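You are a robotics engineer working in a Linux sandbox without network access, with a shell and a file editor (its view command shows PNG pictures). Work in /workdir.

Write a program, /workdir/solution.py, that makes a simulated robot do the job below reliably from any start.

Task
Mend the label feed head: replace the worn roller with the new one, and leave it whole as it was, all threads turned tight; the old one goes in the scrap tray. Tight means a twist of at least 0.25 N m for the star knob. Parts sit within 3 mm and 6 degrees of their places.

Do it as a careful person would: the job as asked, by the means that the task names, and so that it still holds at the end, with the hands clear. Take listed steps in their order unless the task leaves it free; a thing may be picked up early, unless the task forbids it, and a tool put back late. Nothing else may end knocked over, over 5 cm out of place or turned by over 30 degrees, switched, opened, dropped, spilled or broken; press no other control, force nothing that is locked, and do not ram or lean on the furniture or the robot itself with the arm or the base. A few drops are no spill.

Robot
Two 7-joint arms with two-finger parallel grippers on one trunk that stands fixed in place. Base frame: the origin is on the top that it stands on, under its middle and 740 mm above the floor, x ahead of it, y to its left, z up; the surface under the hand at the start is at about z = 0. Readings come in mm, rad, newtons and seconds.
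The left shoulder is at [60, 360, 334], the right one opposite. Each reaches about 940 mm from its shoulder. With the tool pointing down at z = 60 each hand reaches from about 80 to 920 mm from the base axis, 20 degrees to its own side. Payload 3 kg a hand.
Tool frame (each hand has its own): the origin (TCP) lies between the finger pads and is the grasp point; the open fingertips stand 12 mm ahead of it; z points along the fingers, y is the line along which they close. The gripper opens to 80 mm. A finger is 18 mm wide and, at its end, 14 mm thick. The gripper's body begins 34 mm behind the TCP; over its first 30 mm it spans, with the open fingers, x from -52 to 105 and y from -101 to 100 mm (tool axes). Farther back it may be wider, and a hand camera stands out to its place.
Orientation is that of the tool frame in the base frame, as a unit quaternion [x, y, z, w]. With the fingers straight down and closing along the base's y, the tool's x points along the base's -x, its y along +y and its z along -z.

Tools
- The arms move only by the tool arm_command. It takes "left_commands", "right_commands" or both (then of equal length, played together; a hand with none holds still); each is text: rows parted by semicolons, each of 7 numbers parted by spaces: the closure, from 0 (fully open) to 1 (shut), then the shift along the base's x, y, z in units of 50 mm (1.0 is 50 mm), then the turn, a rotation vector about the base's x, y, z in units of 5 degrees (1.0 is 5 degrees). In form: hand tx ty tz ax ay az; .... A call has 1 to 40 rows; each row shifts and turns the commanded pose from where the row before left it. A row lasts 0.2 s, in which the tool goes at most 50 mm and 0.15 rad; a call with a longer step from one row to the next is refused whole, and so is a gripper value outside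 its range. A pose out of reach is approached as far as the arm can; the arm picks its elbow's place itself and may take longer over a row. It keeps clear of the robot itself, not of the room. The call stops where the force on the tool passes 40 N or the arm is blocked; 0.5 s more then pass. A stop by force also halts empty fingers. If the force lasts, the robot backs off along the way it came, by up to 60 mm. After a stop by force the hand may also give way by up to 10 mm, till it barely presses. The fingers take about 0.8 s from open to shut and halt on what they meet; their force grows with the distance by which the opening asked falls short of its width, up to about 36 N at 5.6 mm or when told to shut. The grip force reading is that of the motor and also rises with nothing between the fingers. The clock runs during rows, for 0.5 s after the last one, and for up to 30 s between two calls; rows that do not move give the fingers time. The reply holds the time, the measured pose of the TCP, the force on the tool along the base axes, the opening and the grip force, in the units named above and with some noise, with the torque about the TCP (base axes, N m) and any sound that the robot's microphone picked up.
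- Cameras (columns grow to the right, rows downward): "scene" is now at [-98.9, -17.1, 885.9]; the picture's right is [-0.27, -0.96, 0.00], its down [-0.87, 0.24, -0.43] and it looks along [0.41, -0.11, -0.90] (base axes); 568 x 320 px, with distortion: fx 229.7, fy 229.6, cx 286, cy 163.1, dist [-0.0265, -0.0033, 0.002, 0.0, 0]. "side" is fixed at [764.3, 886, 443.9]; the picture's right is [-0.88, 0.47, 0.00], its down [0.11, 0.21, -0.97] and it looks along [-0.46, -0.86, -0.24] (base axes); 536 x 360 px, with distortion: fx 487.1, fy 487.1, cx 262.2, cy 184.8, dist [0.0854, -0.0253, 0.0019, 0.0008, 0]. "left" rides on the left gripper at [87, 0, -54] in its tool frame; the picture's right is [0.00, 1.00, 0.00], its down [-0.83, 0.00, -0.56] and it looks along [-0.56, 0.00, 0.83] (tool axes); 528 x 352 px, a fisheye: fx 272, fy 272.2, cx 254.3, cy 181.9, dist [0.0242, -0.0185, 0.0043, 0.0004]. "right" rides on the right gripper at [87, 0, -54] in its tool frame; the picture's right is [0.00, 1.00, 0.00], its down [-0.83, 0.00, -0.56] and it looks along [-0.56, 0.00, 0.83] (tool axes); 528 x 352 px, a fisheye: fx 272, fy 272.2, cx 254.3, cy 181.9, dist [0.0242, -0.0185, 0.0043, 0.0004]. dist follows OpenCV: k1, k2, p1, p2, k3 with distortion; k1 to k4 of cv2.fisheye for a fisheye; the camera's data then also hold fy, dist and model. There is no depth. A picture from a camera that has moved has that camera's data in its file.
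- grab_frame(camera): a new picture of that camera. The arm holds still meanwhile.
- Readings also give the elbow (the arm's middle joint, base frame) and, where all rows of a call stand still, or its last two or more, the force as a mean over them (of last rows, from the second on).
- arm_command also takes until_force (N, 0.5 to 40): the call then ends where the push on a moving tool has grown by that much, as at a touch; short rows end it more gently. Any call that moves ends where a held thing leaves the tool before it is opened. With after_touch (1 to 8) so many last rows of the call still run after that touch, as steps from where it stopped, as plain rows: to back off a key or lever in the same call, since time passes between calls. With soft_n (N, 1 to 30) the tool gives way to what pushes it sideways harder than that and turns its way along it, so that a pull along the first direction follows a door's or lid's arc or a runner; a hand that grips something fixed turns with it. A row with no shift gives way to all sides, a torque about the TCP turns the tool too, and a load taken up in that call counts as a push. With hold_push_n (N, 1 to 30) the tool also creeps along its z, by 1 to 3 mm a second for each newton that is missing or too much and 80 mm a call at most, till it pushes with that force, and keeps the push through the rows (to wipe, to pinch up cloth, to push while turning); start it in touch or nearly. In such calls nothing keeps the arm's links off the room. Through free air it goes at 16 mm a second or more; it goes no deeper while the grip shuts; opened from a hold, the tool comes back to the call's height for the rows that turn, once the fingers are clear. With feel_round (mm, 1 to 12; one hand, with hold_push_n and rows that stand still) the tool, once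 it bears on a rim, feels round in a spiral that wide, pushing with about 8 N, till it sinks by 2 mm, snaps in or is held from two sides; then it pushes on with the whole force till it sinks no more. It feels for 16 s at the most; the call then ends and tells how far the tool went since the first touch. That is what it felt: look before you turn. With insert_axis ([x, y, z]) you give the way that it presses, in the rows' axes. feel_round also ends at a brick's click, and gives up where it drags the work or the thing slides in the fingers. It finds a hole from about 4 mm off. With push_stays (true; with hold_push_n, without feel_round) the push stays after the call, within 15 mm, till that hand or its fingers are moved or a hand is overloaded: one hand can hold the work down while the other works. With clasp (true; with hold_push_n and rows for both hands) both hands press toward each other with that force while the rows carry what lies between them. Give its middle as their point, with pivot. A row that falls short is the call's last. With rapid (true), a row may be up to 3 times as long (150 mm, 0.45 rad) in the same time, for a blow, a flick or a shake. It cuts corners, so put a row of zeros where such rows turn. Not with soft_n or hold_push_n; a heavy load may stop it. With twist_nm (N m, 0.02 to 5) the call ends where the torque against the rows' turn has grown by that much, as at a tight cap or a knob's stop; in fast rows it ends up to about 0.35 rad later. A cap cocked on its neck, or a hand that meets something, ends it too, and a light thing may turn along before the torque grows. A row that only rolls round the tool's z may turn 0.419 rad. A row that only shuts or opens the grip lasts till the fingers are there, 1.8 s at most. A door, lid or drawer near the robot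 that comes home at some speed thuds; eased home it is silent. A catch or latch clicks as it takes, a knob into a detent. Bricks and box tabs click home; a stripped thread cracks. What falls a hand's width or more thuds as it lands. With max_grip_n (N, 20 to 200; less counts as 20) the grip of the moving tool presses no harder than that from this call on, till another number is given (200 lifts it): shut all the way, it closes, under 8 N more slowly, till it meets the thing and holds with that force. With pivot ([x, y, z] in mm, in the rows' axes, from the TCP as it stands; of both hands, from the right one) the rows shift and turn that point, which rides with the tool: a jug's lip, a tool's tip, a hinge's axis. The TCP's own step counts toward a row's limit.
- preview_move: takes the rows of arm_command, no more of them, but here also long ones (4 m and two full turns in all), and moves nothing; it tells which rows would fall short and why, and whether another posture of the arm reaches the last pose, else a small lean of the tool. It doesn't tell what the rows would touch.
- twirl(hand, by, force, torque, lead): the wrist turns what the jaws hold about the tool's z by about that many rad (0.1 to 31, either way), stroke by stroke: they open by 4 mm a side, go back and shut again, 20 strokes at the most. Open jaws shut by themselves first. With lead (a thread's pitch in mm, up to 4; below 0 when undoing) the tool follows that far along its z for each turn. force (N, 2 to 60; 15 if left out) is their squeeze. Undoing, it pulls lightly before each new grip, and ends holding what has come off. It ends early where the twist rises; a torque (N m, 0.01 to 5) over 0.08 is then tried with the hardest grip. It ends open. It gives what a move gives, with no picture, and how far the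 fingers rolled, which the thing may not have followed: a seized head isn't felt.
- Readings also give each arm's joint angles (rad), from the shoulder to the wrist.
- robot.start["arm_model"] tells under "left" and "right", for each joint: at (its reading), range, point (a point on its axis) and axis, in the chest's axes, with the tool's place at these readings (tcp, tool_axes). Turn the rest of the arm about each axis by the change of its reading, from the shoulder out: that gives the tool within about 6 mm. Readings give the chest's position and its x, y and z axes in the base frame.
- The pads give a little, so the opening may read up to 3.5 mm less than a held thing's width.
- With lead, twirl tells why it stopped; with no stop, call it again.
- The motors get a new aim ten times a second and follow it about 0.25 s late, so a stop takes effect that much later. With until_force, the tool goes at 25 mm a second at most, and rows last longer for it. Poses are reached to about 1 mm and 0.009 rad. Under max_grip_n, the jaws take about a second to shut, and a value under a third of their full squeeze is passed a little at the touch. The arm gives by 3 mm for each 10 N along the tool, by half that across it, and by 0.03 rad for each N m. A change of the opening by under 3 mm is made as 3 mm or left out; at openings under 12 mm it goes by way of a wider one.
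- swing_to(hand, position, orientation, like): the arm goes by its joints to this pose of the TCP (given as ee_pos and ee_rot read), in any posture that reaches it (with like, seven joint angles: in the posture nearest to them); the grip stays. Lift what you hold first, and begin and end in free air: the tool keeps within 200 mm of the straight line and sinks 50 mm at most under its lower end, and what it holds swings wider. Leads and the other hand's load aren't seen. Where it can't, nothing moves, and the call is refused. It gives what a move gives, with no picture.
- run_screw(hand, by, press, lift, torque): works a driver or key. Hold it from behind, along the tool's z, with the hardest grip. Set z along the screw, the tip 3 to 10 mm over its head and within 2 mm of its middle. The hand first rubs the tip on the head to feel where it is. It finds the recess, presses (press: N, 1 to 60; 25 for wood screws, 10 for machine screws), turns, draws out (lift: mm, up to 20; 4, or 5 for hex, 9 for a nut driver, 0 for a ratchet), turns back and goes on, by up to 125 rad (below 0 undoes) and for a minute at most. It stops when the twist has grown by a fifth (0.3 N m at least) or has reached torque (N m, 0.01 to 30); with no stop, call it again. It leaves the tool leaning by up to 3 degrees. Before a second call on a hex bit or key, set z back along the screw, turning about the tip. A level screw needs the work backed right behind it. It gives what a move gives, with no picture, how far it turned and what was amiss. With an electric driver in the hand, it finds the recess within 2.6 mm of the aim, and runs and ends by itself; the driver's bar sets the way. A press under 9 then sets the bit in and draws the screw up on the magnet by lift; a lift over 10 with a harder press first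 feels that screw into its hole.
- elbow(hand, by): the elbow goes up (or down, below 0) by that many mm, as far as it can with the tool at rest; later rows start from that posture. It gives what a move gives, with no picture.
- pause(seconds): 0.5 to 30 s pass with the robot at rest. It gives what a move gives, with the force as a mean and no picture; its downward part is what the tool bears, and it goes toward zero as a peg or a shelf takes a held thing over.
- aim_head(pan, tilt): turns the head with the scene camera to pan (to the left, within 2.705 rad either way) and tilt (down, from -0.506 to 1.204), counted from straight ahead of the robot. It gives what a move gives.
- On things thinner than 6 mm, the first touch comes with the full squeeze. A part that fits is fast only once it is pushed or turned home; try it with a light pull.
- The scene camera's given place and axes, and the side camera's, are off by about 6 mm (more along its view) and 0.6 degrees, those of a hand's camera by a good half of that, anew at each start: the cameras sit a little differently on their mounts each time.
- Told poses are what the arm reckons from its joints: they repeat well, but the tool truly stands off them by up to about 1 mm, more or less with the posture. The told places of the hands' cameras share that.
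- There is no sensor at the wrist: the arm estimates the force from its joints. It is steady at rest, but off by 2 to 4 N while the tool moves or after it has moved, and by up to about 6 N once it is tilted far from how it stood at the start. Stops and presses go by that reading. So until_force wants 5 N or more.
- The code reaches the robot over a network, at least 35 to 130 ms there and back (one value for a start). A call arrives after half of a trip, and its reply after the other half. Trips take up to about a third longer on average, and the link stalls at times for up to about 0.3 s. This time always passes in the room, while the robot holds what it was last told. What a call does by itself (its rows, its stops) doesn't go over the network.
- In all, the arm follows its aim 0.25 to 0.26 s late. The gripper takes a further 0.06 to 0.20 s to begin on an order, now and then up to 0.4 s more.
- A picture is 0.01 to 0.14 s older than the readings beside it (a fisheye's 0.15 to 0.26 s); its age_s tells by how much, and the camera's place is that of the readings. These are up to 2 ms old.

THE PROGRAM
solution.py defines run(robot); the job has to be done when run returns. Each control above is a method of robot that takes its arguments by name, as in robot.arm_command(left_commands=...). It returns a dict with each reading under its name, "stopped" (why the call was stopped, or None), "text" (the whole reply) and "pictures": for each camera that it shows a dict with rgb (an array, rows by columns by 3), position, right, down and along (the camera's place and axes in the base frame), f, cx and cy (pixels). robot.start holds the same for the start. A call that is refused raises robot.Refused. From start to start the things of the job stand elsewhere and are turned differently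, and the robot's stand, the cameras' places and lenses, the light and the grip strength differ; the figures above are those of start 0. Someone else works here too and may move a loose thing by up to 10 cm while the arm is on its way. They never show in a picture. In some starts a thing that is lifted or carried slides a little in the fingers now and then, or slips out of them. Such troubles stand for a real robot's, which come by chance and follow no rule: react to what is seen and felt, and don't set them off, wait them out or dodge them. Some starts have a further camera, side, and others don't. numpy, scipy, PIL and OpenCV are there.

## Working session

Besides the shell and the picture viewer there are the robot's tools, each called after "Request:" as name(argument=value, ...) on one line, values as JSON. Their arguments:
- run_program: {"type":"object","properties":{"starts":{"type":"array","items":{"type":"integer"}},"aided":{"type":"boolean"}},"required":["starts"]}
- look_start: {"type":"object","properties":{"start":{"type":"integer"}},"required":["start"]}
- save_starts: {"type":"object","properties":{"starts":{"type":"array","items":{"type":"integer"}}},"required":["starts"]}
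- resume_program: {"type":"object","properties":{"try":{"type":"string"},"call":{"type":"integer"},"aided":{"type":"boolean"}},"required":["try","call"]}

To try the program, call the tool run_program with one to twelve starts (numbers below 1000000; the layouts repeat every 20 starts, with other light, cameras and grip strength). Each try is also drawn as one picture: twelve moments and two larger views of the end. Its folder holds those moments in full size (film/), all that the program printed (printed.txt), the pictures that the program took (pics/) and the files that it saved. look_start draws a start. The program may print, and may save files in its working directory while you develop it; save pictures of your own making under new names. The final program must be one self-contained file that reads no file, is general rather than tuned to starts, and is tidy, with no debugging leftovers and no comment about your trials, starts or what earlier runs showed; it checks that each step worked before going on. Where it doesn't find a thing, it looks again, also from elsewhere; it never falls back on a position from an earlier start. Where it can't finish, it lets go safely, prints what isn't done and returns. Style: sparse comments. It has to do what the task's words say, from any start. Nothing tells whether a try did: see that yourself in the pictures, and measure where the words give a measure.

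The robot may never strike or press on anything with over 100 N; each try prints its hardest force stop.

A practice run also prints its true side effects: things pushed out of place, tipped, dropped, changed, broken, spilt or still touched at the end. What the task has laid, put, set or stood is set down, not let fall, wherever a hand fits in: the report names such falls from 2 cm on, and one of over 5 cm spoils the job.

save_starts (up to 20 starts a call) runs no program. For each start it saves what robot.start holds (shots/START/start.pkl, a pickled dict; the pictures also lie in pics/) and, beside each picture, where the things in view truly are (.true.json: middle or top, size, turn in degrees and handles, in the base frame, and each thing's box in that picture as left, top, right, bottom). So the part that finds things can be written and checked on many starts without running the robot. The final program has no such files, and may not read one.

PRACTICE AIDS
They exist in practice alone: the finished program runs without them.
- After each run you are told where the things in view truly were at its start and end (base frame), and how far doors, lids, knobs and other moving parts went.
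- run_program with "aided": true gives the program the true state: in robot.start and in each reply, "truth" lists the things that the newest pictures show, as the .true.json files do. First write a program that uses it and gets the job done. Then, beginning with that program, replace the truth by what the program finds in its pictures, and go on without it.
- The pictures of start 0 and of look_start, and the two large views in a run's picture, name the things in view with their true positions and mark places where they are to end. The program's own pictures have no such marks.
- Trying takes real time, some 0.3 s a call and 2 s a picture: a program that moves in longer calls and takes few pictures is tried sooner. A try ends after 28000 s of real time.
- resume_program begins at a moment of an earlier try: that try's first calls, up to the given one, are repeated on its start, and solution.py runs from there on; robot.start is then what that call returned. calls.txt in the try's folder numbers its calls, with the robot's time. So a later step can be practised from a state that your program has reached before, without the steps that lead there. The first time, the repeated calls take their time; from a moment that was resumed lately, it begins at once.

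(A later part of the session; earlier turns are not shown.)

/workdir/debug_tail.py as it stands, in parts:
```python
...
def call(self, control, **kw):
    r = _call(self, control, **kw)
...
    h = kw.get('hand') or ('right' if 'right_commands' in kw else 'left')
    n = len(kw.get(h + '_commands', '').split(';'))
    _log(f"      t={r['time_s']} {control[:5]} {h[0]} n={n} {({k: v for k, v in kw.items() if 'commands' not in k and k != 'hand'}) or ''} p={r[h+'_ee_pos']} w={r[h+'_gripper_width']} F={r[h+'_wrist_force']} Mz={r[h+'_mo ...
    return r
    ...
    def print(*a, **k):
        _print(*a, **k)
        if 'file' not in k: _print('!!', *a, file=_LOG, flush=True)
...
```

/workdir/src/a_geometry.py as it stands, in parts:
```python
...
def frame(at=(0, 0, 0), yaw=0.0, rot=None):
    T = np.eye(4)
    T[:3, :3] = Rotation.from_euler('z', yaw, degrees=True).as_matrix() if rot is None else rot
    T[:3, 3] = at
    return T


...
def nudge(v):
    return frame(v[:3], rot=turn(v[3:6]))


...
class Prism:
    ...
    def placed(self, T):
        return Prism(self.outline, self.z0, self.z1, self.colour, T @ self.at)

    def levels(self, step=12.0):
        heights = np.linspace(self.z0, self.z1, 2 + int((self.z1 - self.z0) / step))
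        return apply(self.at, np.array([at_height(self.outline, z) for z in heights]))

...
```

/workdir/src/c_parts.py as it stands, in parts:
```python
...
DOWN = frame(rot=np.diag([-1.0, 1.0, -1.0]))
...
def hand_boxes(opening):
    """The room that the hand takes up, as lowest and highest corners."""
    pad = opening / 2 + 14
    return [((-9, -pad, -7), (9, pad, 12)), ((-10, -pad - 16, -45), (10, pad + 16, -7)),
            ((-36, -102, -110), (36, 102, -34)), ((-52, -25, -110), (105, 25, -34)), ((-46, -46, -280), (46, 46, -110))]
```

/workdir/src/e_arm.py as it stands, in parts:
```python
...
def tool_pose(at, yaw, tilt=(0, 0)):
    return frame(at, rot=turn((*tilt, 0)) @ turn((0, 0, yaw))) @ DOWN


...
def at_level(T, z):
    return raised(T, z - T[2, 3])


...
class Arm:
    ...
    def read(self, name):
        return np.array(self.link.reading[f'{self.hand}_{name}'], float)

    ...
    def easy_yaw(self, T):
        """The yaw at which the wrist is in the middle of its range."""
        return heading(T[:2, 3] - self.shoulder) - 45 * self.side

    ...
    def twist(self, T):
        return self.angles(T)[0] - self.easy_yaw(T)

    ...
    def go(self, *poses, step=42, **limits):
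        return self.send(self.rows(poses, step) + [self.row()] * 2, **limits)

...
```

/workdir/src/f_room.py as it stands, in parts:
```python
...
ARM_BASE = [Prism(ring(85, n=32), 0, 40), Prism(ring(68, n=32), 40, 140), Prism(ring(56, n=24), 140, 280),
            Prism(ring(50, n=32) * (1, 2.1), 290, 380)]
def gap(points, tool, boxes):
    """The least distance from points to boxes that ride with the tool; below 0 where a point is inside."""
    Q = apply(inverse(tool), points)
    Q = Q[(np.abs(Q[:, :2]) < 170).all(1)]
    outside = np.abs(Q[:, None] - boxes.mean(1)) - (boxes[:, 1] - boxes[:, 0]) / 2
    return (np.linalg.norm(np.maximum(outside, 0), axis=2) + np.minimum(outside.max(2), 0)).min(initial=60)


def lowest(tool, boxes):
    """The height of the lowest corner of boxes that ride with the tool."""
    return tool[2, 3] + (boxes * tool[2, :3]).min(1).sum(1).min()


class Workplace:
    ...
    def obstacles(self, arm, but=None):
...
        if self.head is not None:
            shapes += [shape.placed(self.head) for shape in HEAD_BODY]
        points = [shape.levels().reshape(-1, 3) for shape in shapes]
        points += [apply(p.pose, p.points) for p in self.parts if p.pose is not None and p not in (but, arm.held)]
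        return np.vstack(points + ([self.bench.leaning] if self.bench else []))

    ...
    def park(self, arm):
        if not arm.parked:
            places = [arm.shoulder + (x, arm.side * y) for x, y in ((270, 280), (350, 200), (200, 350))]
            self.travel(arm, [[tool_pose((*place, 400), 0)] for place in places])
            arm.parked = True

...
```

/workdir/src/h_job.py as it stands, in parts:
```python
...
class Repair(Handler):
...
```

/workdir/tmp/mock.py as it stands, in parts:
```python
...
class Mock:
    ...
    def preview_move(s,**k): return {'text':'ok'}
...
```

```bash
cd /workdir && cat src/d_finding.py src/e_arm.py
```

```text
def settle(view, part, pose, spread, reaches=(12, 7, 4, 2, 2)):
    """Fits a part near a pose; spread tells how far it may shift and turn, about its middle in the base's axes."""
    middle = frame(apply(pose, part.middle))
    before, after = inverse(view.pose) @ middle, inverse(middle) @ pose
    v, share = fit(lambda v: part.terms(view, before @ nudge(v) @ after), spread, reaches)
    return share, middle @ nudge(v) @ after


def best(fits):
    return max(fits, key=lambda found: found[0], default=(0.0, None))


def settle_upright(view, part, pose, height_known):
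    spread = (15, 15, 0.1 if height_known else 3, 0.01, 0.01, 15 if part.period else 0.01)
    return best(settle(view, part, pose @ frame(yaw=yaw), spread) for yaw in ((0, 20, -20) if part.period else (0,)))


def patches(view, part, floor):
    """Poses at which the part, standing on the height floor, would explain a patch of its colour."""
    found = []
    for pixel, mask in view.blobs(part.colour)[:12]:
        at = view.on_level(pixel, floor + 0.6 * part.height)
        if at is None:
            continue
        pose = frame((*at[:2], floor))
        if part.period == 180:
            pixels = np.argwhere(mask)[:, ::-1]
            spots = [view.on_level(p, floor + part.height) for p in pixels[::1 + len(pixels) // 150]]
            spots = np.array([spot[:2] for spot in spots if spot is not None] + [at[:2]] * 2)
            pose = frame((*at[:2], floor), heading(np.linalg.eigh(np.cov(spots.T))[1][:, 1]))
        size = mask.sum() / max(view.cover(part.shapes, pose).sum(), 1)
        if 0.3 < size < 1.7:
            found.append((abs(np.log(size)), pose))
    return [pose for _, pose in sorted(found, key=lambda item: item[0])]


def find_head(view):
    """The head's pose, but for half a turn: two orange patches with a blue bar between them."""
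    spots = [view.on_level(pixel, 123) for pixel, _ in view.blobs('orange', 12)[:12]]
    spots = [spot for spot in spots if spot is not None]
    found = []
    for i, a in enumerate(spots):
        for b in spots[:i]:
            pose = frame((*(a + b)[:2] / 2, 0), heading(b - a))
            bar = apply(pose, np.stack(np.meshgrid(np.arange(-50, 51, 5), (-8, 0, 8), KNOB_SEAT), -1))
            blue = view.sample(view.tint('blue'), view.pixels(bar[:, :, 0])).mean()
            found.append((blue - abs(np.linalg.norm(b - a) - 2 * POST) / 50, pose))
    merit, pose = best(found)
    return pose if merit > 0.2 else None


class Bench:
    """The bare stretches of the bench top and the leaflet that stands on it, as the scene camera shows them."""
    CELL = 5.0

    def __init__(self, view, head):
        self.cells = np.stack(np.meshgrid(np.arange(-100, 800, self.CELL), np.arange(-800, 800, self.CELL), 0.0,
                                          indexing='ij'), -1)[:, :, 0]
        pixels = view.pixels(self.cells)
        chroma = cv2.GaussianBlur(view.chroma, (0, 0), 1.0)
        around = np.linalg.norm(self.cells - head[:3, 3], axis=2) < 300
        off_colour = np.linalg.norm(chroma - np.median(view.sample(chroma, pixels)[around], 0), axis=2)
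        steps = cv2.morphologyEx(view.brightness, cv2.MORPH_GRADIENT, np.ones((3, 3), np.uint8))
        usual = np.median(view.sample(steps, pixels)[around])
        taken = ((off_colour > 0.06) | (steps > 0.06 + 1.5 * usual)).astype(np.uint8)
        taken = cv2.morphologyEx(taken, cv2.MORPH_CLOSE, np.ones((5, 5), np.uint8))
        self.room = self.CELL * cv2.distanceTransform(1 - view.sample(taken, pixels, 1), cv2.DIST_L2, 5)

        tall = self.cells[..., 0] > head[0, 3] + 100
        for z in np.arange(0, 200, 10):
            tall &= view.sample(taken, view.pixels(self.cells + z * UP)) > 0
        tall = cv2.morphologyEx(tall.astype(np.uint8), cv2.MORPH_OPEN, np.ones((3, 21), np.uint8))
        tall = cv2.dilate(tall, np.ones((1, 9), np.uint8))
        height = tall * np.minimum(30 + 2.6 * self.CELL * np.cumsum(tall, 0), 270)
        self.leaning = np.vstack([self.cells[::2, ::3][height[::2, ::3] > z] + z * UP for z in range(0, 270, 22)])

    def room_at(self, points):
        index = (points[..., :2] - self.cells[0, 0, :2]) / self.CELL
        return View.sample(self.room, index[..., ::-1])
class Mishap(Exception):
    """A step went wrong and may be tried again."""


class Unfinished(Exception):
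    """The job can't go on."""


def tool_pose(at, yaw, tilt=(0, 0)):
    return frame(at, rot=turn((*tilt, 0)) @ turn((0, 0, yaw))) @ DOWN


def raised(T, by):
    return frame((0, 0, by)) @ T


def at_level(T, z):
    return raised(T, z - T[2, 3])


def apart(A, B):
    return np.linalg.norm(A[:2, 3] - B[:2, 3])


class Link:
    """The robot with its latest readings."""

    def __init__(self, robot):
        self.robot, self.reading = robot, robot.start

    def call(self, control, **arguments):
        self.reading = getattr(self.robot, control)(**arguments)
        return self.reading

    def picture(self, camera):
        return self.robot.grab_frame(camera=camera)['pictures'][camera]


class Arm:
    NEAR, FAR, TWIST = 275, 770, 150

    def __init__(self, link, hand):
        self.link, self.hand = link, hand
        self.side = 1 if hand == 'left' else -1
        self.shoulder = np.array(link.robot.start['arm_model'][hand]['point'][0][:2], float)
        self.mount, self.calibrated = MOUNT, False
        self.opening, self.parked = 80.0, False
        self.held, self.hold = None, None

    def read(self, name):
        return np.array(self.link.reading[f'{self.hand}_{name}'], float)

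    @property
    def pose(self):
        return frame(self.read('ee_pos'), rot=Rotation.from_quat(self.read('ee_rot')).as_matrix())

    @property
    def base(self):
        return frame((*self.shoulder, 0), -self.side * np.degrees(self.read('joint angles')[0]))

    def radius(self, T):
        return np.linalg.norm(T[:2, 3] - self.shoulder)

    def easy_yaw(self, T):
        """The yaw at which the wrist is in the middle of its range."""
        return heading(T[:2, 3] - self.shoulder) - 45 * self.side

    def angles(self, T):
        R = (T @ DOWN)[:3, :3]
        x, y, z, w = Rotation.from_matrix(R).as_quat()
        yaw = self.easy_yaw(T) + wrap(np.degrees(2 * np.arctan2(z, w)) - self.easy_yaw(T))
        return np.array([yaw, *Rotation.from_matrix(R @ turn((0, 0, -yaw))).as_rotvec(degrees=True)[:2]])

    def twist(self, T):
        return self.angles(T)[0] - self.easy_yaw(T)

    def likely(self, T):
        return self.NEAR <= self.radius(T) <= self.FAR and abs(self.twist(T)) <= self.TWIST

    def path(self, poses, step, degrees):
        """Poses in small steps from the present one through the given ones."""
        path = [self.pose]
        for goal in poses:
            a, b = (np.append(T[:3, 3], self.angles(T)) for T in (path[-1], goal))
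            n = 1 + int(max(np.linalg.norm((b - a)[:3]) / step, np.linalg.norm((b - a)[3:]) / degrees))
            path += [tool_pose(p[:3], p[3], p[4:]) for p in np.linspace(a, b, n + 1)[1:]]
        return path

    def row(self, shift=(0, 0, 0), degrees=(0, 0, 0)):
        numbers = (1 - self.opening / 80, *np.divide(shift, 50), *np.divide(degrees, 5))
        return ' '.join(f'{number:.5f}' for number in numbers)

    def rows(self, poses, step=42, degrees=8):
        path = self.path(poses, step, degrees)
        return [self.row(b[:3, 3] - a[:3, 3], Rotation.from_matrix(b[:3, :3] @ a[:3, :3].T).as_rotvec(degrees=True))
                for a, b in zip(path, path[1:])]

    def reaches(self, *poses):
        rows = self.rows(poses, 150, 40)
        if len(rows) > 40:
            return False
        return 'fall short' not in self.link.robot.preview_move(**{f'{self.hand}_commands': ';'.join(rows)})['text']

    def send(self, rows, **limits):
        """Plays rows; tells whether one of the limits ended them."""
        for first in range(0, len(rows), 40):
            reply = self.link.call('arm_command', **{f'{self.hand}_commands': ';'.join(rows[first:first + 40])}, **limits)
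            if reply['stopped'] and self.held:
                self.link.call('pause', seconds=0.5)
            self.check_hold()
            if reply['stopped'] and limits:
                return True
            if reply['stopped'] or 'out of reach' in reply['text']:
                raise Mishap(f"the {self.hand} arm was held up: {reply['stopped'] or 'out of reach'}")
        return False

    def check_hold(self):
        part = self.held
        if part:
            part.pose = self.pose @ self.hold
            if self.read('gripper_width') < part.width - 8:
                self.held = None
                raise Mishap(f'the {part.name} slipped out of the fingers')

    def go(self, *poses, step=42, **limits):
        return self.send(self.rows(poses, step) + [self.row()] * 2, **limits)

    def align(self, goal, within=0.35):
        for _ in range(3):
            error = inverse(goal) @ self.pose
            turned = np.degrees(Rotation.from_matrix(error[:3, :3]).magnitude())
            if np.linalg.norm(error[:2, 3]) < within and abs(error[2, 3]) < 1 and turned < within:
                return
            self.go(goal, step=20)

    def lift(self, by, force):
        """Moves straight up, or down below 0; tells whether it met that force."""
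        n = 1 + int(abs(by) / 4)
        return self.send([self.row((0, 0, by / n))] * n + [self.row()], until_force=force)

    def spin(self, degrees, rise=0.0, **limits):
        n = 1 + int(abs(degrees) / 22)
        return self.send([self.row((0, 0, rise / n), (0, 0, degrees / n))] * n + [self.row()], **limits)

    def open(self, opening):
        self.held, self.opening = None, min(opening, 80.0)
        self.send([self.row()] * 2)

    def shut(self, part):
        self.opening = 0.0
        self.send([self.row()] * 3)
        if abs(self.read('gripper_width') - part.width) > 4.5:
            self.open(part.width + 20)
            raise Mishap(f'the fingers missed the {part.name}')
        self.held, self.hold = part, inverse(self.pose) @ part.pose

    def view(self):
        picture = self.link.picture(self.hand)
        tool = frame(self.read('ee_pos'), rot=(camera_pose(picture) @ inverse(MOUNT))[:3, :3])
        view = View(picture, tool @ self.mount)
        view.tool = tool
        view.hidden = view.cover(fingers(self.read('gripper_width') + (5 if self.held else 0)), tool)
        if not self.held:
            view.hidden = cv2.dilate(view.hidden, np.ones((3, 3) if self.calibrated else (15, 15), np.uint8))
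        return view

    def measure_hold(self):
        """Finds how the held part lies between the fingers."""
        view, part = self.view(), self.held
        before = inverse(self.mount) @ DOWN
        after = DOWN @ self.hold
        spread = (4, 1, 4, 0.7, 6, 1.5 if part.period else 0.01)

        def attempt(x, z, pitch):
            start = nudge((x, 0, z, 0, pitch, 0)) @ after
            v, share = fit(lambda v: part.terms(view, before @ nudge(v) @ start), spread, (10, 6, 3, 2, 2))
            return share, DOWN @ nudge(v) @ start

        share, hold = attempt(0, 0, 0)
        if share < 0.66:
            others = [attempt(x, z, pitch) for x in (-6, 0, 6) for z in (-7, -3, 2) for pitch in (-14, 0, 14)]
            share, hold = best([(share + 0.05, hold), *others])
        if share > 0.45:
            self.hold = hold
            part.pose = self.pose @ hold
        return share > 0.45

    def boxes(self, opening=None):
        boxes = hand_boxes(opening or max(self.opening, self.read('gripper_width')))
        if self.held:
            points = apply(self.hold, self.held.points)
            boxes.append((points.min(0), points.max(0)))
        return np.array(boxes, float)

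    def awkward(self):
        """Whether the held part lies too far off its usual place in the fingers."""
        off = DOWN @ self.hold @ frame(self.held.grip * UP)
        return lean(off) > 5 or np.linalg.norm(off[:3, 3]) > 7
```

```bash
cd /workdir && cat src/f_room.py src/g_handling.py
```

```text
TRUNK = [Prism(ring(58, n=24), 0, 115), Prism(rectangle(-120, 25, -25, 25, 12), 115, 500)]
ARM_BASE = [Prism(ring(85, n=32), 0, 40), Prism(ring(68, n=32), 40, 140), Prism(ring(56, n=24), 140, 280),
            Prism(ring(50, n=32) * (1, 2.1), 290, 380)]


def gap(points, tool, boxes):
    """The least distance from points to boxes that ride with the tool; below 0 where a point is inside."""
    Q = apply(inverse(tool), points)
    Q = Q[(np.abs(Q[:, :2]) < 170).all(1)]
    outside = np.abs(Q[:, None] - boxes.mean(1)) - (boxes[:, 1] - boxes[:, 0]) / 2
    return (np.linalg.norm(np.maximum(outside, 0), axis=2) + np.minimum(outside.max(2), 0)).min(initial=60)


def lowest(tool, boxes):
    """The height of the lowest corner of boxes that ride with the tool."""
    return tool[2, 3] + (boxes * tool[2, :3]).min(1).sum(1).min()


class Workplace:
    """What stands where, and how the arms get about among it."""

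    def __init__(self, robot):
        self.link = Link(robot)
        self.arms = [Arm(self.link, hand) for hand in ('left', 'right')]
        self.knobs = [knob('first star knob'), knob('second star knob')]
        self.bridge, self.collar, self.tray = bridge(), collar(), tray()
        self.worn, self.new = roller('worn roller', 'dark', 'light'), roller('new roller', 'red', 'grey')
        self.parts = [*self.knobs, self.bridge, self.collar, self.tray, self.worn, self.new]
        self.head, self.bench, self.scene_error = None, None, np.zeros(3)

    def other(self, arm):
        return self.arms[arm is self.arms[0]]

    def obstacles(self, arm, but=None):
        shapes = TRUNK + [shape.placed(self.other(arm).base) for shape in ARM_BASE]
        if self.head is not None:
            shapes += [shape.placed(self.head) for shape in HEAD_BODY]
        points = [shape.levels().reshape(-1, 3) for shape in shapes]
        points += [apply(p.pose, p.points) for p in self.parts if p.pose is not None and p not in (but, arm.held)]
        return np.vstack(points + ([self.bench.leaning] if self.bench else []))

    def routes(self, arm, goal):
        """Ways to the goal, the low and straight ones first."""
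        start = arm.pose
        line = goal[:3, 3] - start[:3, 3]
        angles = (arm.angles(start) + arm.angles(goal)) / 2
        low = max(start[2, 3], goal[2, 3])
        for z in [low] + [z for z in (130, 165, 200, 260, 340, 400) if z > low]:
            for aside in (0, 60, -60, 140, -140):
                at = start[:3, 3] + line / 2 + aside * unit(np.cross(UP, line))
                middle = at_level(tool_pose(at, angles[0], angles[1:]), z)
                yield [at_level(start, z), middle, at_level(goal, z), goal]
                if z > goal[2, 3] + 20:
                    yield [at_level(start, z), middle, goal]
                if z > start[2, 3] + 20:
                    yield [raised(start, 10), middle, at_level(goal, z), goal]

    def route(self, arm, goal, *onward):
        """A clear way that the arm can go to the goal, and on from there."""
        points, boxes = self.obstacles(arm), arm.boxes()
        ends = [(T[:3, 3], gap(points, T, boxes) - 2) for T in (arm.pose, goal)]
        inner = min(Arm.NEAR, arm.radius(arm.pose) - 5, arm.radius(goal) - 5)

        def clear(T, room):
            room = min(room, *(least + 0.01 * room * np.linalg.norm(T[:3, 3] - end) for end, least in ends))
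            return arm.radius(T) > inner and gap(points, T, boxes) >= room

        ways = (way for room in (15, 4) for way in self.routes(arm, goal) if all(clear(T, room) for T in arm.path(way, 20, 15)))
        return next((way for way in islice(ways, 8) if arm.reaches(*way, *onward)), None)

    def travel(self, arm, choices):
        """Goes to the first pose of the first choice whose poses can all be reached, and returns that choice."""
        for choice in choices:
            way = self.route(arm, *choice)
            if way:
                arm.parked = False
                arm.go(*way)
                return choice
        raise Mishap(f'the {arm.hand} arm finds no clear way')

    def ranked(self, arm, tools, opening, but=None, count=5, least=-10):
        """The most comfortable of some tool poses."""
        points, boxes = self.obstacles(arm, but), np.array(hand_boxes(opening), float)
        tools = [T for T in tools if arm.likely(T) and lowest(T, boxes) > -0.5]
        rated = [(min(gap(points, T, boxes), 25) - 0.04 * abs(arm.twist(T)), T) for T in tools]
        return [T for merit, T in sorted(rated, key=lambda item: -item[0])[:count] if merit > least]

    def park(self, arm):
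        if not arm.parked:
            places = [arm.shoulder + (x, arm.side * y) for x, y in ((270, 280), (350, 200), (200, 350))]
            self.travel(arm, [[tool_pose((*place, 400), 0)] for place in places])
            arm.parked = True

    def overview(self, pan=0.0):
        for arm in self.arms:
            self.park(arm)
        self.link.call('aim_head', pan=pan, tilt=1.1)
        picture = self.link.picture('scene')
        return View(picture, frame(self.scene_error) @ camera_pose(picture))

    def free_spots(self, part, arms):
        """Poses on the bare bench for a part, within reach of the arms; roomy ones near the head come first."""
        cells = self.bench.cells[::4, ::4].reshape(-1, 3)
        cells = cells[cells[:, 0] > 110]
        for arm in arms:
            cells = cells[np.abs(np.linalg.norm(cells[:, :2] - arm.shoulder, axis=1) - 500) < 190]
        others = np.vstack([apply(p.pose, p.points) for p in self.parts if p.pose is not None and p is not part])
        others = cKDTree(np.vstack([others, self.bench.leaning])[:, :2])
        long = part.period == 180
        axis = np.outer(np.linspace(-85, 85, 7) if long else [0], (1, 0, 0))
        spots = []
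        for yaw in heading(self.head[:3, 0]) + np.array((0, -30, 30) if long else (0,)):
            line = cells[:, None] + apply(frame(yaw=yaw), axis)
            room = np.minimum(self.bench.room_at(line), others.query(line[..., :2])[0] - 10).min(1)
            cost = np.linalg.norm(cells - self.head[:3, 3], axis=1) - 4 * np.minimum(room, 75)
            spots += [(cost[i], frame(cells[i], yaw)) for i in np.flatnonzero(room > 45)]
        return [pose for _, pose in sorted(spots, key=lambda item: item[0])]
def turns(part):
    """The turns about its axis that leave a part the same to the fingers."""
    return [frame(yaw=yaw) for yaw in range(0, 360, part.period or 10)]


def hover(part, tool, top=None):
    """The tool above a grip, with the fingertips clear of the part."""
    return raised(tool, (top or apply(part.pose, part.points)[:, 2].max()) + 28 - tool[2, 3])


class Handler(Workplace):
    """Finds loose parts, picks them up and sets them down."""

    def calibrate(self, arm, views, pose, shapes):
        """Fits a pose on the bench, and the hand camera's mount, to views from several sides."""
        def placed(v):
            return pose @ frame((v[0], v[1], 0), v[2]), nudge(v[3:]) @ MOUNT

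        def terms(v):
            T, mount = placed(v)
            return [(view, shape, inverse(view.tool @ mount) @ T) for view in views for shape in shapes if shape.colour]

        v, share = fit(terms, (10, 10, 4, 3, 3, 3, 0.4, 0.4, 0.4), (16, 10, 6, 3, 2, 2))
        return share, *placed(v)

    def calibrate_on(self, arm, part):
        views = []
        for twist in (-70, 70):
            tools = [hover(part, tool_pose(part.pose[:3, 3], arm.easy_yaw(part.pose) + twist + by)) for by in (0, -30, 30)]
            self.travel(arm, [[raised(T, 25)] for T in tools])
            views.append(arm.view())
        share, pose, mount = self.calibrate(arm, views, part.pose, part.shapes)
        if share > 0.55:
            part.pose, arm.mount, arm.calibrated = pose, mount, True

    def unclaimed(self, part, pose):
        others = [p.pose for p in self.parts if p is not part and p.pose is not None and p.colour == part.colour]
        return all(apart(pose, other) > 20 for other in others) and np.linalg.norm(pose[:2, 3] - (300, 0)) < 700

    def sight(self, arm, part):
        """Looks for a part with the hand camera; its pose, or None."""
        view = arm.view()
        if arm.held:
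            view.hidden |= cv2.dilate(view.cover(arm.held.shapes, view.tool @ arm.hold), np.ones((7, 7), np.uint8))
        guesses = [part.pose] + patches(view, part, 0)[:4]
        for guess in guesses:
            flips = (0, 180) if part is self.bridge else (0,)
            share, pose = best(settle_upright(view, part, guess @ frame(yaw=flip), arm.calibrated) for flip in flips)
            if share > (0.45 if part is self.tray else 0.6) and self.unclaimed(part, pose):
                return pose
        return None

    def search(self, arm, part):
        """Looks for a part that isn't where it was: from higher up, from the other side, then with the scene camera."""
        for twist in (-80, 80):
            here = arm.pose
            looks = [tool_pose((*here[:2, 3], z), arm.easy_yaw(here) + twist) for z in (200, 260, 140)]
            self.travel(arm, [[look] for look in looks])
            pose = self.sight(arm, part)
            if pose is not None:
                part.pose = pose
                return
        self.spot(part)

    def spot(self, part):
        for pan in (0.0, 0.4, -0.4):
            poses = [pose for pose in patches(self.overview(pan), part, 0) if self.unclaimed(part, pose)]
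            if poses:
                part.pose = poses[0]
                return
        raise Mishap(f'the {part.name} is not in sight')

    def grips(self, arm, part, spare, slants=(0,)):
        """Tool poses for taking a part, the least slanting first."""
        for slant in slants:
            leans = [nudge((0, 0, part.grip + 0.1 * slant, 0, way * slant, 0)) for way in ((1, -1) if slant else (1,))]
            tools = [part.pose @ T @ L @ DOWN for T in turns(part) for L in leans]
            yield from self.ranked(arm, tools, part.width + spare, part, count=3)

    def grasp(self, arm, part, tool):
        if arm.go(tool, step=5, until_force=10) and arm.pose[2, 3] > tool[2, 3] + 2.5:
            arm.go(raised(arm.pose, 30))
            raise Mishap(f'the fingers met something on their way to the {part.name}')
        arm.align(tool, 0.6)
        arm.shut(part)

    def pick(self, arm, part):
        arm.open(part.width + 26)
        for _ in range(5):
            if not arm.calibrated:
                self.calibrate_on(arm, part)
            _, tool = self.travel(arm, ([hover(part, T), T] for T in self.grips(arm, part, 26, (0, 15, 30))))
            before, pose = part.pose, self.sight(arm, part)
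            if pose is None:
                self.search(arm, part)
                continue
            part.pose = pose
            turned = wrap(heading(pose[:3, 0]) - heading(before[:3, 0]), part.period) if part.period else 0
            if apart(pose, before) < 6 and abs(turned) < 8:
                tool = frame(pose[:3, 3], turned) @ frame(-before[:3, 3]) @ tool
                arm.go(raised(hover(part, tool), -10))
                self.grasp(arm, part, tool)
                arm.go(raised(arm.pose, 25), step=12)
                return
        raise Mishap(f'the {part.name} could not be picked up')

    def set_down(self, arm, part, goal):
        """Lowers the held part to the goal, which it is above, and lets go."""
        arm.measure_hold()
        tool = goal @ inverse(arm.hold)
        arm.go(raised(tool, 7), step=15)
        arm.lift(-14, 6)
        if part.pose[2, 3] > goal[2, 3] + 4.5:
            arm.go(raised(arm.pose, 25))
            raise Mishap(f'something lies in the way of the {part.name}')
        arm.open(part.width + 20)
        part.pose = goal
        arm.go(hover(part, arm.pose), step=20)

    def lay_aside(self, arm, part, arms):
        arm.measure_hold()
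        choices, tried = [], []
        for spot in self.free_spots(part, arms)[:400]:
            if len(choices) < 5 and all(apart(spot, other) > 30 for other in tried):
                tried.append(spot)
                tools = [spot @ T @ inverse(arm.hold) for T in turns(part)]
                choices += [[raised(T, 30), T] for T in self.ranked(arm, tools, part.width + 26, count=1, least=15)]
        _, tool = self.travel(arm, choices)
        self.set_down(arm, part, tool @ arm.hold)
        pose = self.sight(arm, part)
        if pose is None:
            self.search(arm, part)
        else:
            part.pose = pose
```

```bash
cd /workdir && cat src/h_job.py debug_tail.py build.py
```

```text
STROKE = 240
ATTEMPTS = 6


class Repair(Handler):
    arm = None

    def survey(self):
        for pan in (0.0, 0.5, -0.5):
            scene = self.overview(pan)
            rough = find_head(scene)
            if rough is not None:
                break
        else:
            raise Mishap('the feed head is not in sight')
        self.head, self.bench = rough, Bench(scene, rough)
        self.arm = min(self.arms, key=lambda arm: abs(arm.radius(rough) - 530))
        self.measure_head()
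        correction = self.head[:3, 3] - rough[:3, 3]
        self.scene_error = self.scene_error + correction
        scene.pose = frame(correction) @ scene.pose
        self.bench = Bench(scene, self.head)
        for part in (self.new, self.tray):
            poses = [pose for pose in patches(scene, part, 0) if self.unclaimed(part, pose)]
            part.pose = poses[0] if poses else None
        for part in (self.new, self.tray):
            if part.pose is None:
                self.spot(part)

    def look_at_head(self, x, yaw):
        self.travel(self.arm, [[tool_pose(apply(self.head, (x, 0, z)), yaw)] for z in (195, 175, 230)])
        return self.arm.view()

    def look_across_head(self):
        easy = self.arm.easy_yaw(self.head)
        return self.look_at_head(0, easy + wrap(heading(self.head[:3, 1]) - easy, 180))

    def measure_head(self):
        arm = self.arm
        views = [self.look_across_head()]
        head = find_head(views[0])
        if head is None:
            raise Mishap('the hand camera does not show the feed head')
        self.head = head
        views += [self.look_at_head(x, arm.easy_yaw(head) + twist * arm.side) for x, twist in ((-55, -125), (55, -5), (0, 115))]
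        stars = [settle_upright(views[0], self.knobs[0], head @ frame((x, 0, KNOB_SEAT)), False)[1] for x in (-POST, POST)]
        stars = [self.knobs[0].shapes[0].placed(frame((x, 0, KNOB_SEAT), heading((inverse(head) @ star)[:3, 0])))
                 for x, star in zip((-POST, POST), stars)]
        fits = []
        for flip in (frame(), frame(yaw=180)):
            shapes = [shape.placed(flip @ frame(BRIDGE_SEAT * UP)) for shape in self.bridge.shapes]
            share, pose, mount = self.calibrate(arm, views, head, HEAD_SCREWS + stars + shapes)
            fits.append((share, pose @ flip, mount))
        share, self.head, arm.mount = best(fits)
        if share < 0.5:
            raise Mishap('the feed head could not be measured')
        arm.calibrated = True
        for part, x, z, top in ((self.knobs[0], -POST, KNOB_SEAT, STUD_TOP), (self.knobs[1], POST, KNOB_SEAT, STUD_TOP),
                                (self.bridge, 0, BRIDGE_SEAT, STUD_TOP), (self.collar, SHAFT, ROLLER_TOP, SHAFT_TOP),
                                (self.worn, SHAFT, PLATE_TOP, SHAFT_TOP), (self.new, SHAFT, PLATE_TOP, SHAFT_TOP)):
            part.seat, part.pin_top = self.head @ frame((x, 0, z)), top
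            if part is not self.new:
                part.pose, part.seated = part.seat, True

    def grip_knob(self, knob, twist):
        """Takes a knob that sits on its stud, with the wrist at about that twist."""
        arm = self.arm
        arm.open(knob.width + 18)
        tool = tool_pose(knob.pose[:3, 3] + knob.grip * UP, arm.easy_yaw(knob.seat) + twist)
        self.travel(arm, [[hover(knob, tool), tool]])
        share, pose = settle_upright(arm.view(), knob, knob.pose, False)
        if share < 0.55 or apart(pose, knob.seat) > 4:
            knob.seated = False
            raise Mishap(f'the {knob.name} is not on its stud')
        knob.pose = frame((*knob.seat[:2, 3], max(pose[2, 3], KNOB_SEAT)), heading(pose[:3, 0]))
        tool = self.knob_grip(knob, twist)
        arm.go(raised(hover(knob, tool), -10))
        self.grasp(arm, knob, tool)

    def knob_grip(self, knob, twist):
        yaw = self.arm.easy_yaw(knob.seat) + twist
        return tool_pose(knob.pose[:3, 3] + knob.grip * UP, yaw + wrap(heading(knob.pose[:3, 0]) - yaw, 60))

    def regrip(self, knob, twist):
        arm = self.arm
        knob.pose = frame((*knob.seat[:2, 3], knob.pose[2, 3]), heading(knob.pose[:3, 0]))
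        tool = self.knob_grip(knob, twist)
        arm.open(knob.width + 18)
        arm.spin(arm.twist(tool) - arm.twist(arm.pose))
        arm.align(tool, 0.7)
        arm.shut(knob)

    def unscrew(self, knob):
        arm = self.arm
        self.grip_knob(knob, -STROKE / 2)
        for _ in range(20):
            height = knob.pose[2, 3] + PITCH * STROKE / 360
            arm.spin(STROKE, PITCH * STROKE / 360)
            if height > KNOB_SEAT + 7:
                before = arm.pose
                arm.go(raised(before, 3), step=1.5)
                if arm.pose[2, 3] > before[2, 3] + 2:
                    return
                arm.send([arm.row((0, 0, -3))])
            knob.pose = at_level(knob.pose, min(height, KNOB_SEAT + 8.5))
            self.regrip(knob, -STROKE / 2)
        raise Unfinished(f'the {knob.name} does not come off')

    def pull_off(self, part):
        arm = self.arm
        if part in self.knobs:
            self.unscrew(part)
        else:
            arm.open(part.width + 14)
            _, tool = self.travel(arm, [[hover(part, T, part.pin_top), T] for T in self.grips(arm, part, 14)])
            arm.align(hover(part, tool, part.pin_top), 0.6)
            self.grasp(arm, part, tool)
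        part.seated = False
        if arm.lift(part.pin_top + 14 - part.pose[2, 3], 18):
            raise Mishap(f'the {part.name} sticks')

    def take(self, arm, part):
        """Gets a part into this hand, by way of the other one if need be."""
        other = self.other(arm)
        if arm.held is part:
            return
        beyond = not Arm.NEAR < arm.radius(part.pose) < Arm.FAR and Arm.NEAR < other.radius(part.pose) < Arm.FAR
        if other.held is part or (other is self.arm if part.seated else beyond):
            self.take(other, part)
            self.lay_aside(other, part, self.arms)
        self.park(other)
        if part.seated:
            self.pull_off(part)
        else:
            self.pick(arm, part)

    def take_well(self, arm, part):
        for _ in range(4):
            self.take(arm, part)
            arm.measure_hold()
            if not arm.awkward():
                return
            self.lay_aside(arm, part, [arm])
        raise Mishap(f'the {part.name} does not lie well in the fingers')

    def take_off(self, part):
        self.take(self.arm, part)
        self.lay_aside(self.arm, part, [self.arm])

    def tray_spots(self, arm):
        spots = [self.tray.pose @ frame((x, y, 4)) for x in (0, -20, 20, -40, 40) for y in (0, -24, 24)]
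        spots = [spot for spot in spots if Arm.NEAR < arm.radius(spot) < Arm.FAR]
        return sorted(spots, key=lambda spot: apart(spot, self.tray.pose) + 0.9 * max(abs(arm.radius(spot) - 520), 210))

    def scrap(self):
        arm = self.arm if self.tray_spots(self.arm) else self.other(self.arm)
        self.take_well(arm, self.worn)
        for _ in range(4):
            tools = [spot @ T @ inverse(arm.hold) for spot in self.tray_spots(arm)[:3] for T in turns(self.worn)]
            _, tool = self.travel(arm, [[raised(T, 75), T] for T in self.ranked(arm, tools, 60, self.tray)])
            before, pose = self.tray.pose, self.sight(arm, self.tray)
            if pose is None:
                self.search(arm, self.tray)
                continue
            self.tray.pose = pose
            if (np.abs(apply(inverse(pose), (tool @ arm.hold)[:3, 3])[:2]) < (45, 29)).all():
                self.set_down(arm, self.worn, tool @ arm.hold)
                return
        raise Mishap('the worn roller could not be brought over the tray')

    def put_on(self, part):
        """Slides the held part onto its pin, down to its seat or, a knob, to the start of the thread."""
        arm = self.arm
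        self.take_well(arm, part)
        tools = [part.seat @ T @ inverse(arm.hold) for T in (turns(part) if part is not self.bridge else [frame()])]
        over = part.pin_top - part.seat[2, 3]
        _, tool = self.travel(arm, [[raised(T, over + 14), T] for T in self.ranked(arm, tools, part.width + 14)])
        goal = tool @ arm.hold
        home = STUD_TOP - 2.5 if part in self.knobs else part.seat[2, 3] + 1.8
        for offset in np.vstack([np.zeros((2, 2)), ring(1.2, n=6), ring(2.3, n=8)]):
            arm.measure_hold()
            tool = frame((*offset, 0)) @ goal @ inverse(arm.hold)
            arm.go(raised(tool, over + 4), step=10)
            arm.align(raised(tool, over + 4))
            arm.lift(part.seat[2, 3] - 2.5 - part.pose[2, 3], 8)
            if home < part.pose[2, 3] < min(part.pin_top, SHAFT_TOP) - 4:
                arm.lift(part.seat[2, 3] - 2.5 - part.pose[2, 3], 14)
            if part.pose[2, 3] < home:
                return
            arm.lift(part.pin_top + 5 - part.pose[2, 3], 18)
        raise Mishap(f'the {part.name} does not go on')

    def put_back(self, part):
        self.put_on(part)
        self.arm.open(part.width + 14)
        part.pose, part.seated = part.seat, True
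        self.arm.go(hover(part, self.arm.pose, part.pin_top), step=15)

    def screw_on(self, knob):
        arm = self.arm
        if knob.seated:
            self.grip_knob(knob, STROKE / 2)
        else:
            self.put_on(knob)
            knob.seated = True
            self.regrip(knob, STROKE / 2)
        for _ in range(20):
            height = knob.pose[2, 3] - PITCH * STROKE / 360
            stopped = arm.spin(-STROKE, -PITCH * STROKE / 360, twist_nm=0.35)
            knob.pose = at_level(knob.pose, height)
            if stopped or height < KNOB_SEAT - 1:
                arm.measure_hold()
            if stopped and knob.pose[2, 3] < KNOB_SEAT + 1.2:
                break
            self.regrip(knob, STROKE / 2)
        else:
            raise Mishap(f'the {knob.name} does not run down')
        self.regrip(knob, 0)
        arm.held = None
        text = self.link.call('twirl', hand=arm.hand, by=3, force=30, lead=PITCH, torque=0.6)['text']
        arm.open(knob.width + 18)
        knob.pose = at_level(knob.pose, KNOB_SEAT)
        arm.go(hover(knob, arm.pose), step=15)
        if 'rose to the torque' not in text:
            raise Mishap(f'the {knob.name} is not tight yet')

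    def inspect(self):
        view = self.look_across_head()
        for part in (self.bridge, *self.knobs):
            share, pose = settle_upright(view, part, part.seat, False)
            if share < 0.45 or np.linalg.norm(pose[:3, 3] - part.seat[:3, 3]) > 3:
                raise Unfinished(f'the {part.name} does not look seated')

    def steps(self):
        return [('find the feed head', self.survey),
                *((f'take off the {p.name}', lambda p=p: self.take_off(p)) for p in (*self.knobs, self.bridge, self.collar)),
                ('put the worn roller in the scrap tray', self.scrap),
                *((f'put on the {p.name}', lambda p=p: self.put_back(p)) for p in (self.new, self.collar, self.bridge)),
                *((f'tighten the {p.name}', lambda p=p: self.screw_on(p)) for p in self.knobs),
                ('check the head', self.inspect)]

    def persist(self, step):
        for _ in range(ATTEMPTS):
            try:
                return step()
            except Mishap as mishap:
                print(f'Trying again: {mishap}.')
        raise Unfinished('it went wrong too often')

    def withdraw(self):
        for arm in self.arms:
            try:
                if arm.held and not arm.held.seated:
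                    self.lay_aside(arm, arm.held, [arm])
                elif arm.held:
                    arm.open(arm.held.width + 18)
                self.park(arm)
            except (Mishap, self.link.robot.Refused) as trouble:
                print(f'The {arm.hand} arm could not withdraw: {trouble}.')


def run(robot):
    repair = Repair(robot)
    steps = repair.steps()
    try:
        while steps:
            repair.persist(steps[0][1])
            steps.pop(0)
    except (Unfinished, robot.Refused) as reason:
        print(f"Stopped, as {reason}. Not done: {'; '.join(name for name, _ in steps)}.")
    repair.withdraw()
    if not steps:
        print('The feed head is mended.')


# ---- debug hooks (dev build only)
import pickle as _pk, time as _tm, traceback as _tb
np.set_printoptions(precision=1, suppress=True, linewidth=200)
_LOG = open('log.txt', 'w'); _N = [0]; _CALLS = [0]; _STATE = {}
def _log(*a):
    print(*a, file=_LOG, flush=True)
def _fmt(T):
    return 'None' if T is None else f'{T[:3,3]} y{heading(T[:3,0]):.1f} l{lean(T):.1f}'
def _t():
    return _STATE['job'].link.reading.get('time_s')
_call = Link.call
def call(self, control, **kw):
    r = _call(self, control, **kw)
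    ex = [l for l in r['text'].split('\n') if not l.startswith(('left_', 'right_', 'chest', 'head pan', 'time_s')) and 'joints allow' not in l and 'stops so far' not in l and l.strip()]
    h = kw.get('hand') or ('right' if 'right_commands' in kw else 'left')
    n = len(kw.get(h + '_commands', '').split(';'))
    _log(f"      t={r['time_s']} {control[:5]} {h[0]} n={n} {({k: v for k, v in kw.items() if 'commands' not in k and k != 'hand'}) or ''} p={r[h+'_ee_pos']} w={r[h+'_gripper_width']} F={r[h+'_wrist_force']} Mz={r[h+'_moment'][2]}", [e.replace('the force on the tool ','').replace('(left hand)','').replace('(right hand)','').split(';')[0][:90] for e in ex] or '')
    return r
Link.call = call
_pic = Link.picture
def picture(self, camera):
    r = self.robot.grab_frame(camera=camera); p = r['pictures'][camera]; _N[0] += 1
    arm = {a.hand: a for a in _STATE['job'].arms}.get(camera)
    _STATE['truth'] = r.get('truth') or []
    _pk.dump(dict(pic=p, hand=camera, truth=r.get('truth'), read={k: v for k, v in self.reading.items() if k != 'pictures'},
                  mount=arm and arm.mount, held=arm and arm.held and arm.held.name, hold=arm and arm.hold,
                  poses={q.name: q.pose for q in _STATE['job'].parts}, head=_STATE['job'].head), open(f'v{_N[0]:03d}.pkl', 'wb'))
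    return p
Link.picture = picture
def _true(part):
    key = {'first': 'star knob', 'second': 'star knob'}.get(part.name.split()[0], part.name)
    ts = [t for t in _STATE.get('truth', []) if key in t['name'] and 'centre' in t]
    if part.pose is None or not ts: return ''
    c = apply(part.pose, part.middle); t = min(ts, key=lambda t: np.linalg.norm(c - t['centre']))
    return f"| true {t['centre']} y{t['yaw']} l{t['tilt']} err {c - t['centre']}"
def _wrap(cls, name, after=None):
    f = getattr(cls, name)
    def g(self, *a, **k):
        tag = ' '.join(str(getattr(x, 'name', getattr(x, 'hand', ''))) for x in a)
        if not after: _log(f'  > {name} {tag} t={_t()}')
        r = f(self, *a, **k)
        if after: _log(f'    {name} {tag} v{_N[0]:03d}', after(self, r, *a))
        return r
    setattr(cls, name, g)
for _n in ('survey', 'take_off', 'scrap', 'put_back', 'screw_on', 'inspect', 'pick', 'set_down', 'lay_aside', 'pull_off', 'put_on', 'search', 'spot', 'withdraw'):
    _wrap(Repair, _n)
_wrap(Arm, 'measure_hold', lambda s, r: f"{r} hold {_fmt(DOWN @ s.hold @ frame(s.held.grip * UP))} at {_fmt(s.held.pose)} {_true(s.held)}")
def _sight(s, r, arm, part):
    old = part.pose; part.pose = r if r is not None else old; t = _true(part); part.pose = old
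    return f'{_fmt(r)} (was {_fmt(old)}) {t}'
_wrap(Repair, 'sight', _sight)
_wrap(Repair, 'calibrate', lambda s, r, *a: f'q={r[0]:.2f} {_fmt(r[1])} mount {(r[2] @ inverse(MOUNT))[:3,3]}')
_wrap(Repair, 'travel', lambda s, r, arm, *a: f'-> {r[0][:3,3]} yaw {arm.angles(r[0])} twist {arm.twist(r[0]):.0f}')
_reaches = Arm.reaches
def reaches(self, *poses):
    r = _reaches(self, *poses)
    if not r: _log('    preview fails', [p[:3, 3] for p in poses], self.link.robot.preview_move(**{f'{self.hand}_commands': ';'.join(self.rows(poses, 150, 40)[:40])})['text'][:200])
    return r
Arm.reaches = reaches
_fit = fit
def fit(*a, **k):
    v, q = _fit(*a, **k); _STATE.setdefault('q', []).append(round(float(q), 2)); return v, q
_l0 = _log
def _log(*a):
    q = _STATE.pop('q', None)
    _l0(*a, *(['q', q if len(q) < 8 else (q[0], max(q), len(q))] if q else []))
_init = Repair.__init__
def init(self, robot):
    _STATE['job'] = self; _init(self, robot)
Repair.__init__ = init
_run, _print = run, print
def run(robot):
    global print
    def print(*a, **k):
        _print(*a, **k)
        if 'file' not in k: _print('!!', *a, file=_LOG, flush=True)
    t0 = _tm.time()
    try: _run(robot)
    except Exception: print(_tb.format_exc()[-1500:])
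    print('robot time', _t(), 'real', round(_tm.time() - t0), 'pictures', _N[0])
import sys,glob
src='\n\n'.join(open(f).read().rstrip('\n')+'\n' for f in sorted(glob.glob('/workdir/src/[a-z]_*.py')))
if 'final' not in sys.argv: src+=open('/workdir/debug_tail.py').read()
for f in sys.argv[1:]:
    if f.endswith('.py'): src+='\n'+open(f).read()
compile(src,'solution.py','exec'); open('/workdir/solution.py','w').write(src); print(len(src.split('\n')),'lines')
```

```bash
cd /workdir && cat > tmp/exp18.py <<'EOF'
import re
def short(text):
    if 'fall short' not in text: return 'OK'
    return re.sub(r'\s+', ' ', text)[:420]
def run(robot):
    job = Repair(robot)
    L, R = job.arms
    for arm in job.arms: job.park(arm)
    for arm in job.arms:
        s = arm.side
        T = tool_pose((60, s * 700, 450), s * 45)
        like = [-np.pi/2, -0.6, 0, 2.2, 0, 1.5, -0.785]
        try:
            r = job.link.call('swing_to', hand=arm.hand, position=list(T[:3,3]), orientation=list(Rotation.from_matrix(T[:3,:3]).as_quat()), like=like)
            print(arm.hand, arm.read('joint angles').round(2).tolist(), arm.read('elbow'), arm.read('ee_pos'), r['time_s'], r['stopped'])
        except robot.Refused as e: print('refused', e)
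    robot.grab_frame(camera='scene')
    try: robot.grab_frame(camera='side')
    except robot.Refused: pass
    part = job.new; part.pose = frame((56, 233, 0))
    for arm, via in ((R, (300, 100, 250)), (L, (400, 250, 250))):
        job.park(arm) if False else None
        arm.go(tool_pose((330, arm.side * 500, 400), 0), tool_pose(via, arm.easy_yaw(frame(via))))
        print(arm.hand, 'at', arm.read('joint angles').round(2).tolist(), arm.read('elbow'))
        points, boxes = job.obstacles(arm, part), np.array(hand_boxes(60), float)
        points = np.vstack([points] + [s.placed(arm.base).levels().reshape(-1, 3) for s in ARM_BASE[:3]])
        for slant in ((0, 15, 30, 45) if arm is R else (30, 45, 60, 75)):
            for yaw in range(0, 360, 30):
                for way in ((1, -1) if slant else (1,)):
                    T = part.pose @ frame(yaw=yaw) @ nudge((0, 0, 48, 0, way * slant, 0)) @ DOWN
                    g = gap(points, T, boxes)
                    if g < 0 or lowest(T, boxes) < 0 or abs(arm.twist(T)) > 165: continue
                    rows = arm.rows([at_level(T, 200), T], 150, 40)
                    text = robot.preview_move(**{f'{arm.hand}_commands': ';'.join(rows)})['text']
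                    print(arm.hand[0], slant, yaw, way, 'back', (-T[:2, 2]).round(2).tolist(), 'tw', round(arm.twist(T)), 'gap', round(g), 'n', len(rows), short(text))
        if arm is R:
            arm.go(tool_pose((330, arm.side * 500, 400), 0), tool_pose((60, -700, 450), -45))
            print(arm.hand, 'at', arm.read('joint angles').round(2).tolist(), arm.read('elbow'))
EOF
python build.py tmp/exp18.py
```

```text
1256 lines
```

Request:
run_program(starts=[18], aided=true)

```text
start 18: the program ran to its end; ended at 32 s after 32 calls; force stops 0; side effects: none; picture: runs/014_start18/film.png
truly, at the start (base frame, mm): drive roller middle [255.0, 120.0, 63.0], turned -90.0 degrees; new roller middle [56.0, 233.0, 28.0], turned -44.0 degrees; blue bridge middle [255.0, 100.0, 102.0], turned -90.0 degrees; star knob middle [255.0, 178.0, 117.0], turned -90.0 degrees; star knob middle [255.0, 22.0, 117.0], turned -90.0 degrees; worn roller middle [255.0, 83.0, 57.0], turned -90.0 degrees; scrap tray top [300.0, -170.0, 4.0], turned -90.0 degrees; leaflet middle [593.0, 89.0, 133.0], turned -89.0 degrees; parts rest middle [370.0, 370.0, 8.0], turned -90.0 degrees
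truly, at the end (base frame, mm): drive roller middle [255.0, 120.0, 63.0], turned -90.0 degrees; new roller middle [56.0, 233.0, 28.0], turned -44.0 degrees; blue bridge middle [255.0, 100.0, 102.0], turned -90.0 degrees; star knob middle [255.0, 178.0, 117.0], turned -90.0 degrees; star knob middle [255.0, 22.0, 117.0], turned -90.0 degrees; worn roller middle [255.0, 83.0, 57.0], turned -90.0 degrees; scrap tray top [300.0, -170.0, 4.0], turned -90.0 degrees; parts rest middle [370.0, 370.0, 8.0], turned -90.0 degrees; leaflet middle [593.0, 89.0, 133.0], turned -89.0 degrees
ack [-0.0, -0.5] tw -133 gap 28 n 8 left hand would fall short: row 4, 5, 6, 7, 8 (row 4: joint 2, 4 at its end (1 is at the shoulder); short by 42.0 mm and 0.419 rad; another posture of the arm reaches the last pose)
l 30 120 -1 back [0.25, -0.43] tw -103 gap 14 n 7 left hand would fall short: row 4, 5, 6, 7 (row 4: joint 2, 4 at its end (1 is at the shoulder); short by 8.0 mm and 0.07 rad; no clear posture reaches the last pose from here; it does with the tool turned by [0.227, -0.401, -0.262] rad about the base axes)
l 45 210 1 back [-0.61, -0.35] tw -13 gap 1 n 5 left hand would fall short: row 1, 2, 3, 4, 5 (row 1: joint 2, 4 at its end (1 is at the shoulder); short by 11.0 mm and 0.052 rad; no clear posture reaches the last pose from here)
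l 45 300 1 back [0.35, -0.61] tw 77 gap 8 n 5 left hand would fall short: row 4, 5 (row 4: the arm would meet the robot's body; short by 39.0 mm and 0.0 rad; no clear posture reaches the last pose from here; it does with the tool turned by [0.454, -0.035, -0.262] rad about the base axes)
l 60 210 1 back [-0.75, -0.43] tw -13 gap 1 n 5 left hand would fall short: row 1, 2, 3, 4, 5 (row 1: joint 2, 4 at its end (1 is at the shoulder); short by 18.0 mm and 0.087 rad; no clear posture reaches the last pose from here)
l 60 300 1 back [0.43, -0.75] tw 77 gap 16 n 5 left hand would fall short: row 4, 5 (row 4: the arm would meet the robot's body; short by 42.0 mm and 0.0 rad; no clear posture reaches the last pose from here; it does with the tool turned by [0.07, -0.105, -0.227] rad about the base axes)
l 60 330 1 back [0.75, -0.43] tw 107 gap 4 n 5 left hand would fall short: row 4, 5 (row 4: the arm would meet the robot's body; short by 42.0 mm and 0.0 rad; no clear posture reaches the last pose from here)
l 75 210 1 back [-0.84, -0.48] tw -13 gap 1 n 5 left hand would fall short: row 1, 2, 3, 4, 5 (row 1: joint 2, 4 at its end (1 is at the shoulder); short by 24.0 mm and 0.14 rad; no clear posture reaches the last pose from here)
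l 75 300 1 back [0.48, -0.84] tw 77 gap 17 n 5 left hand would fall short: row 4, 5 (row 4: the arm would meet the robot's body; short by 40.0 mm and 0.0 rad; no clear posture reaches the last pose from here; it does with the tool turned by [0.192, 0.052, -0.175] rad about the base axes)
l 75 330 1 back [0.84, -0.48] tw 107 gap 2 n 5 left hand would fall short: row 4, 5 (row 4: the arm would meet the robot's body; short by 40.0 mm and 0.0 rad; no clear posture reaches the last pose from here)
```

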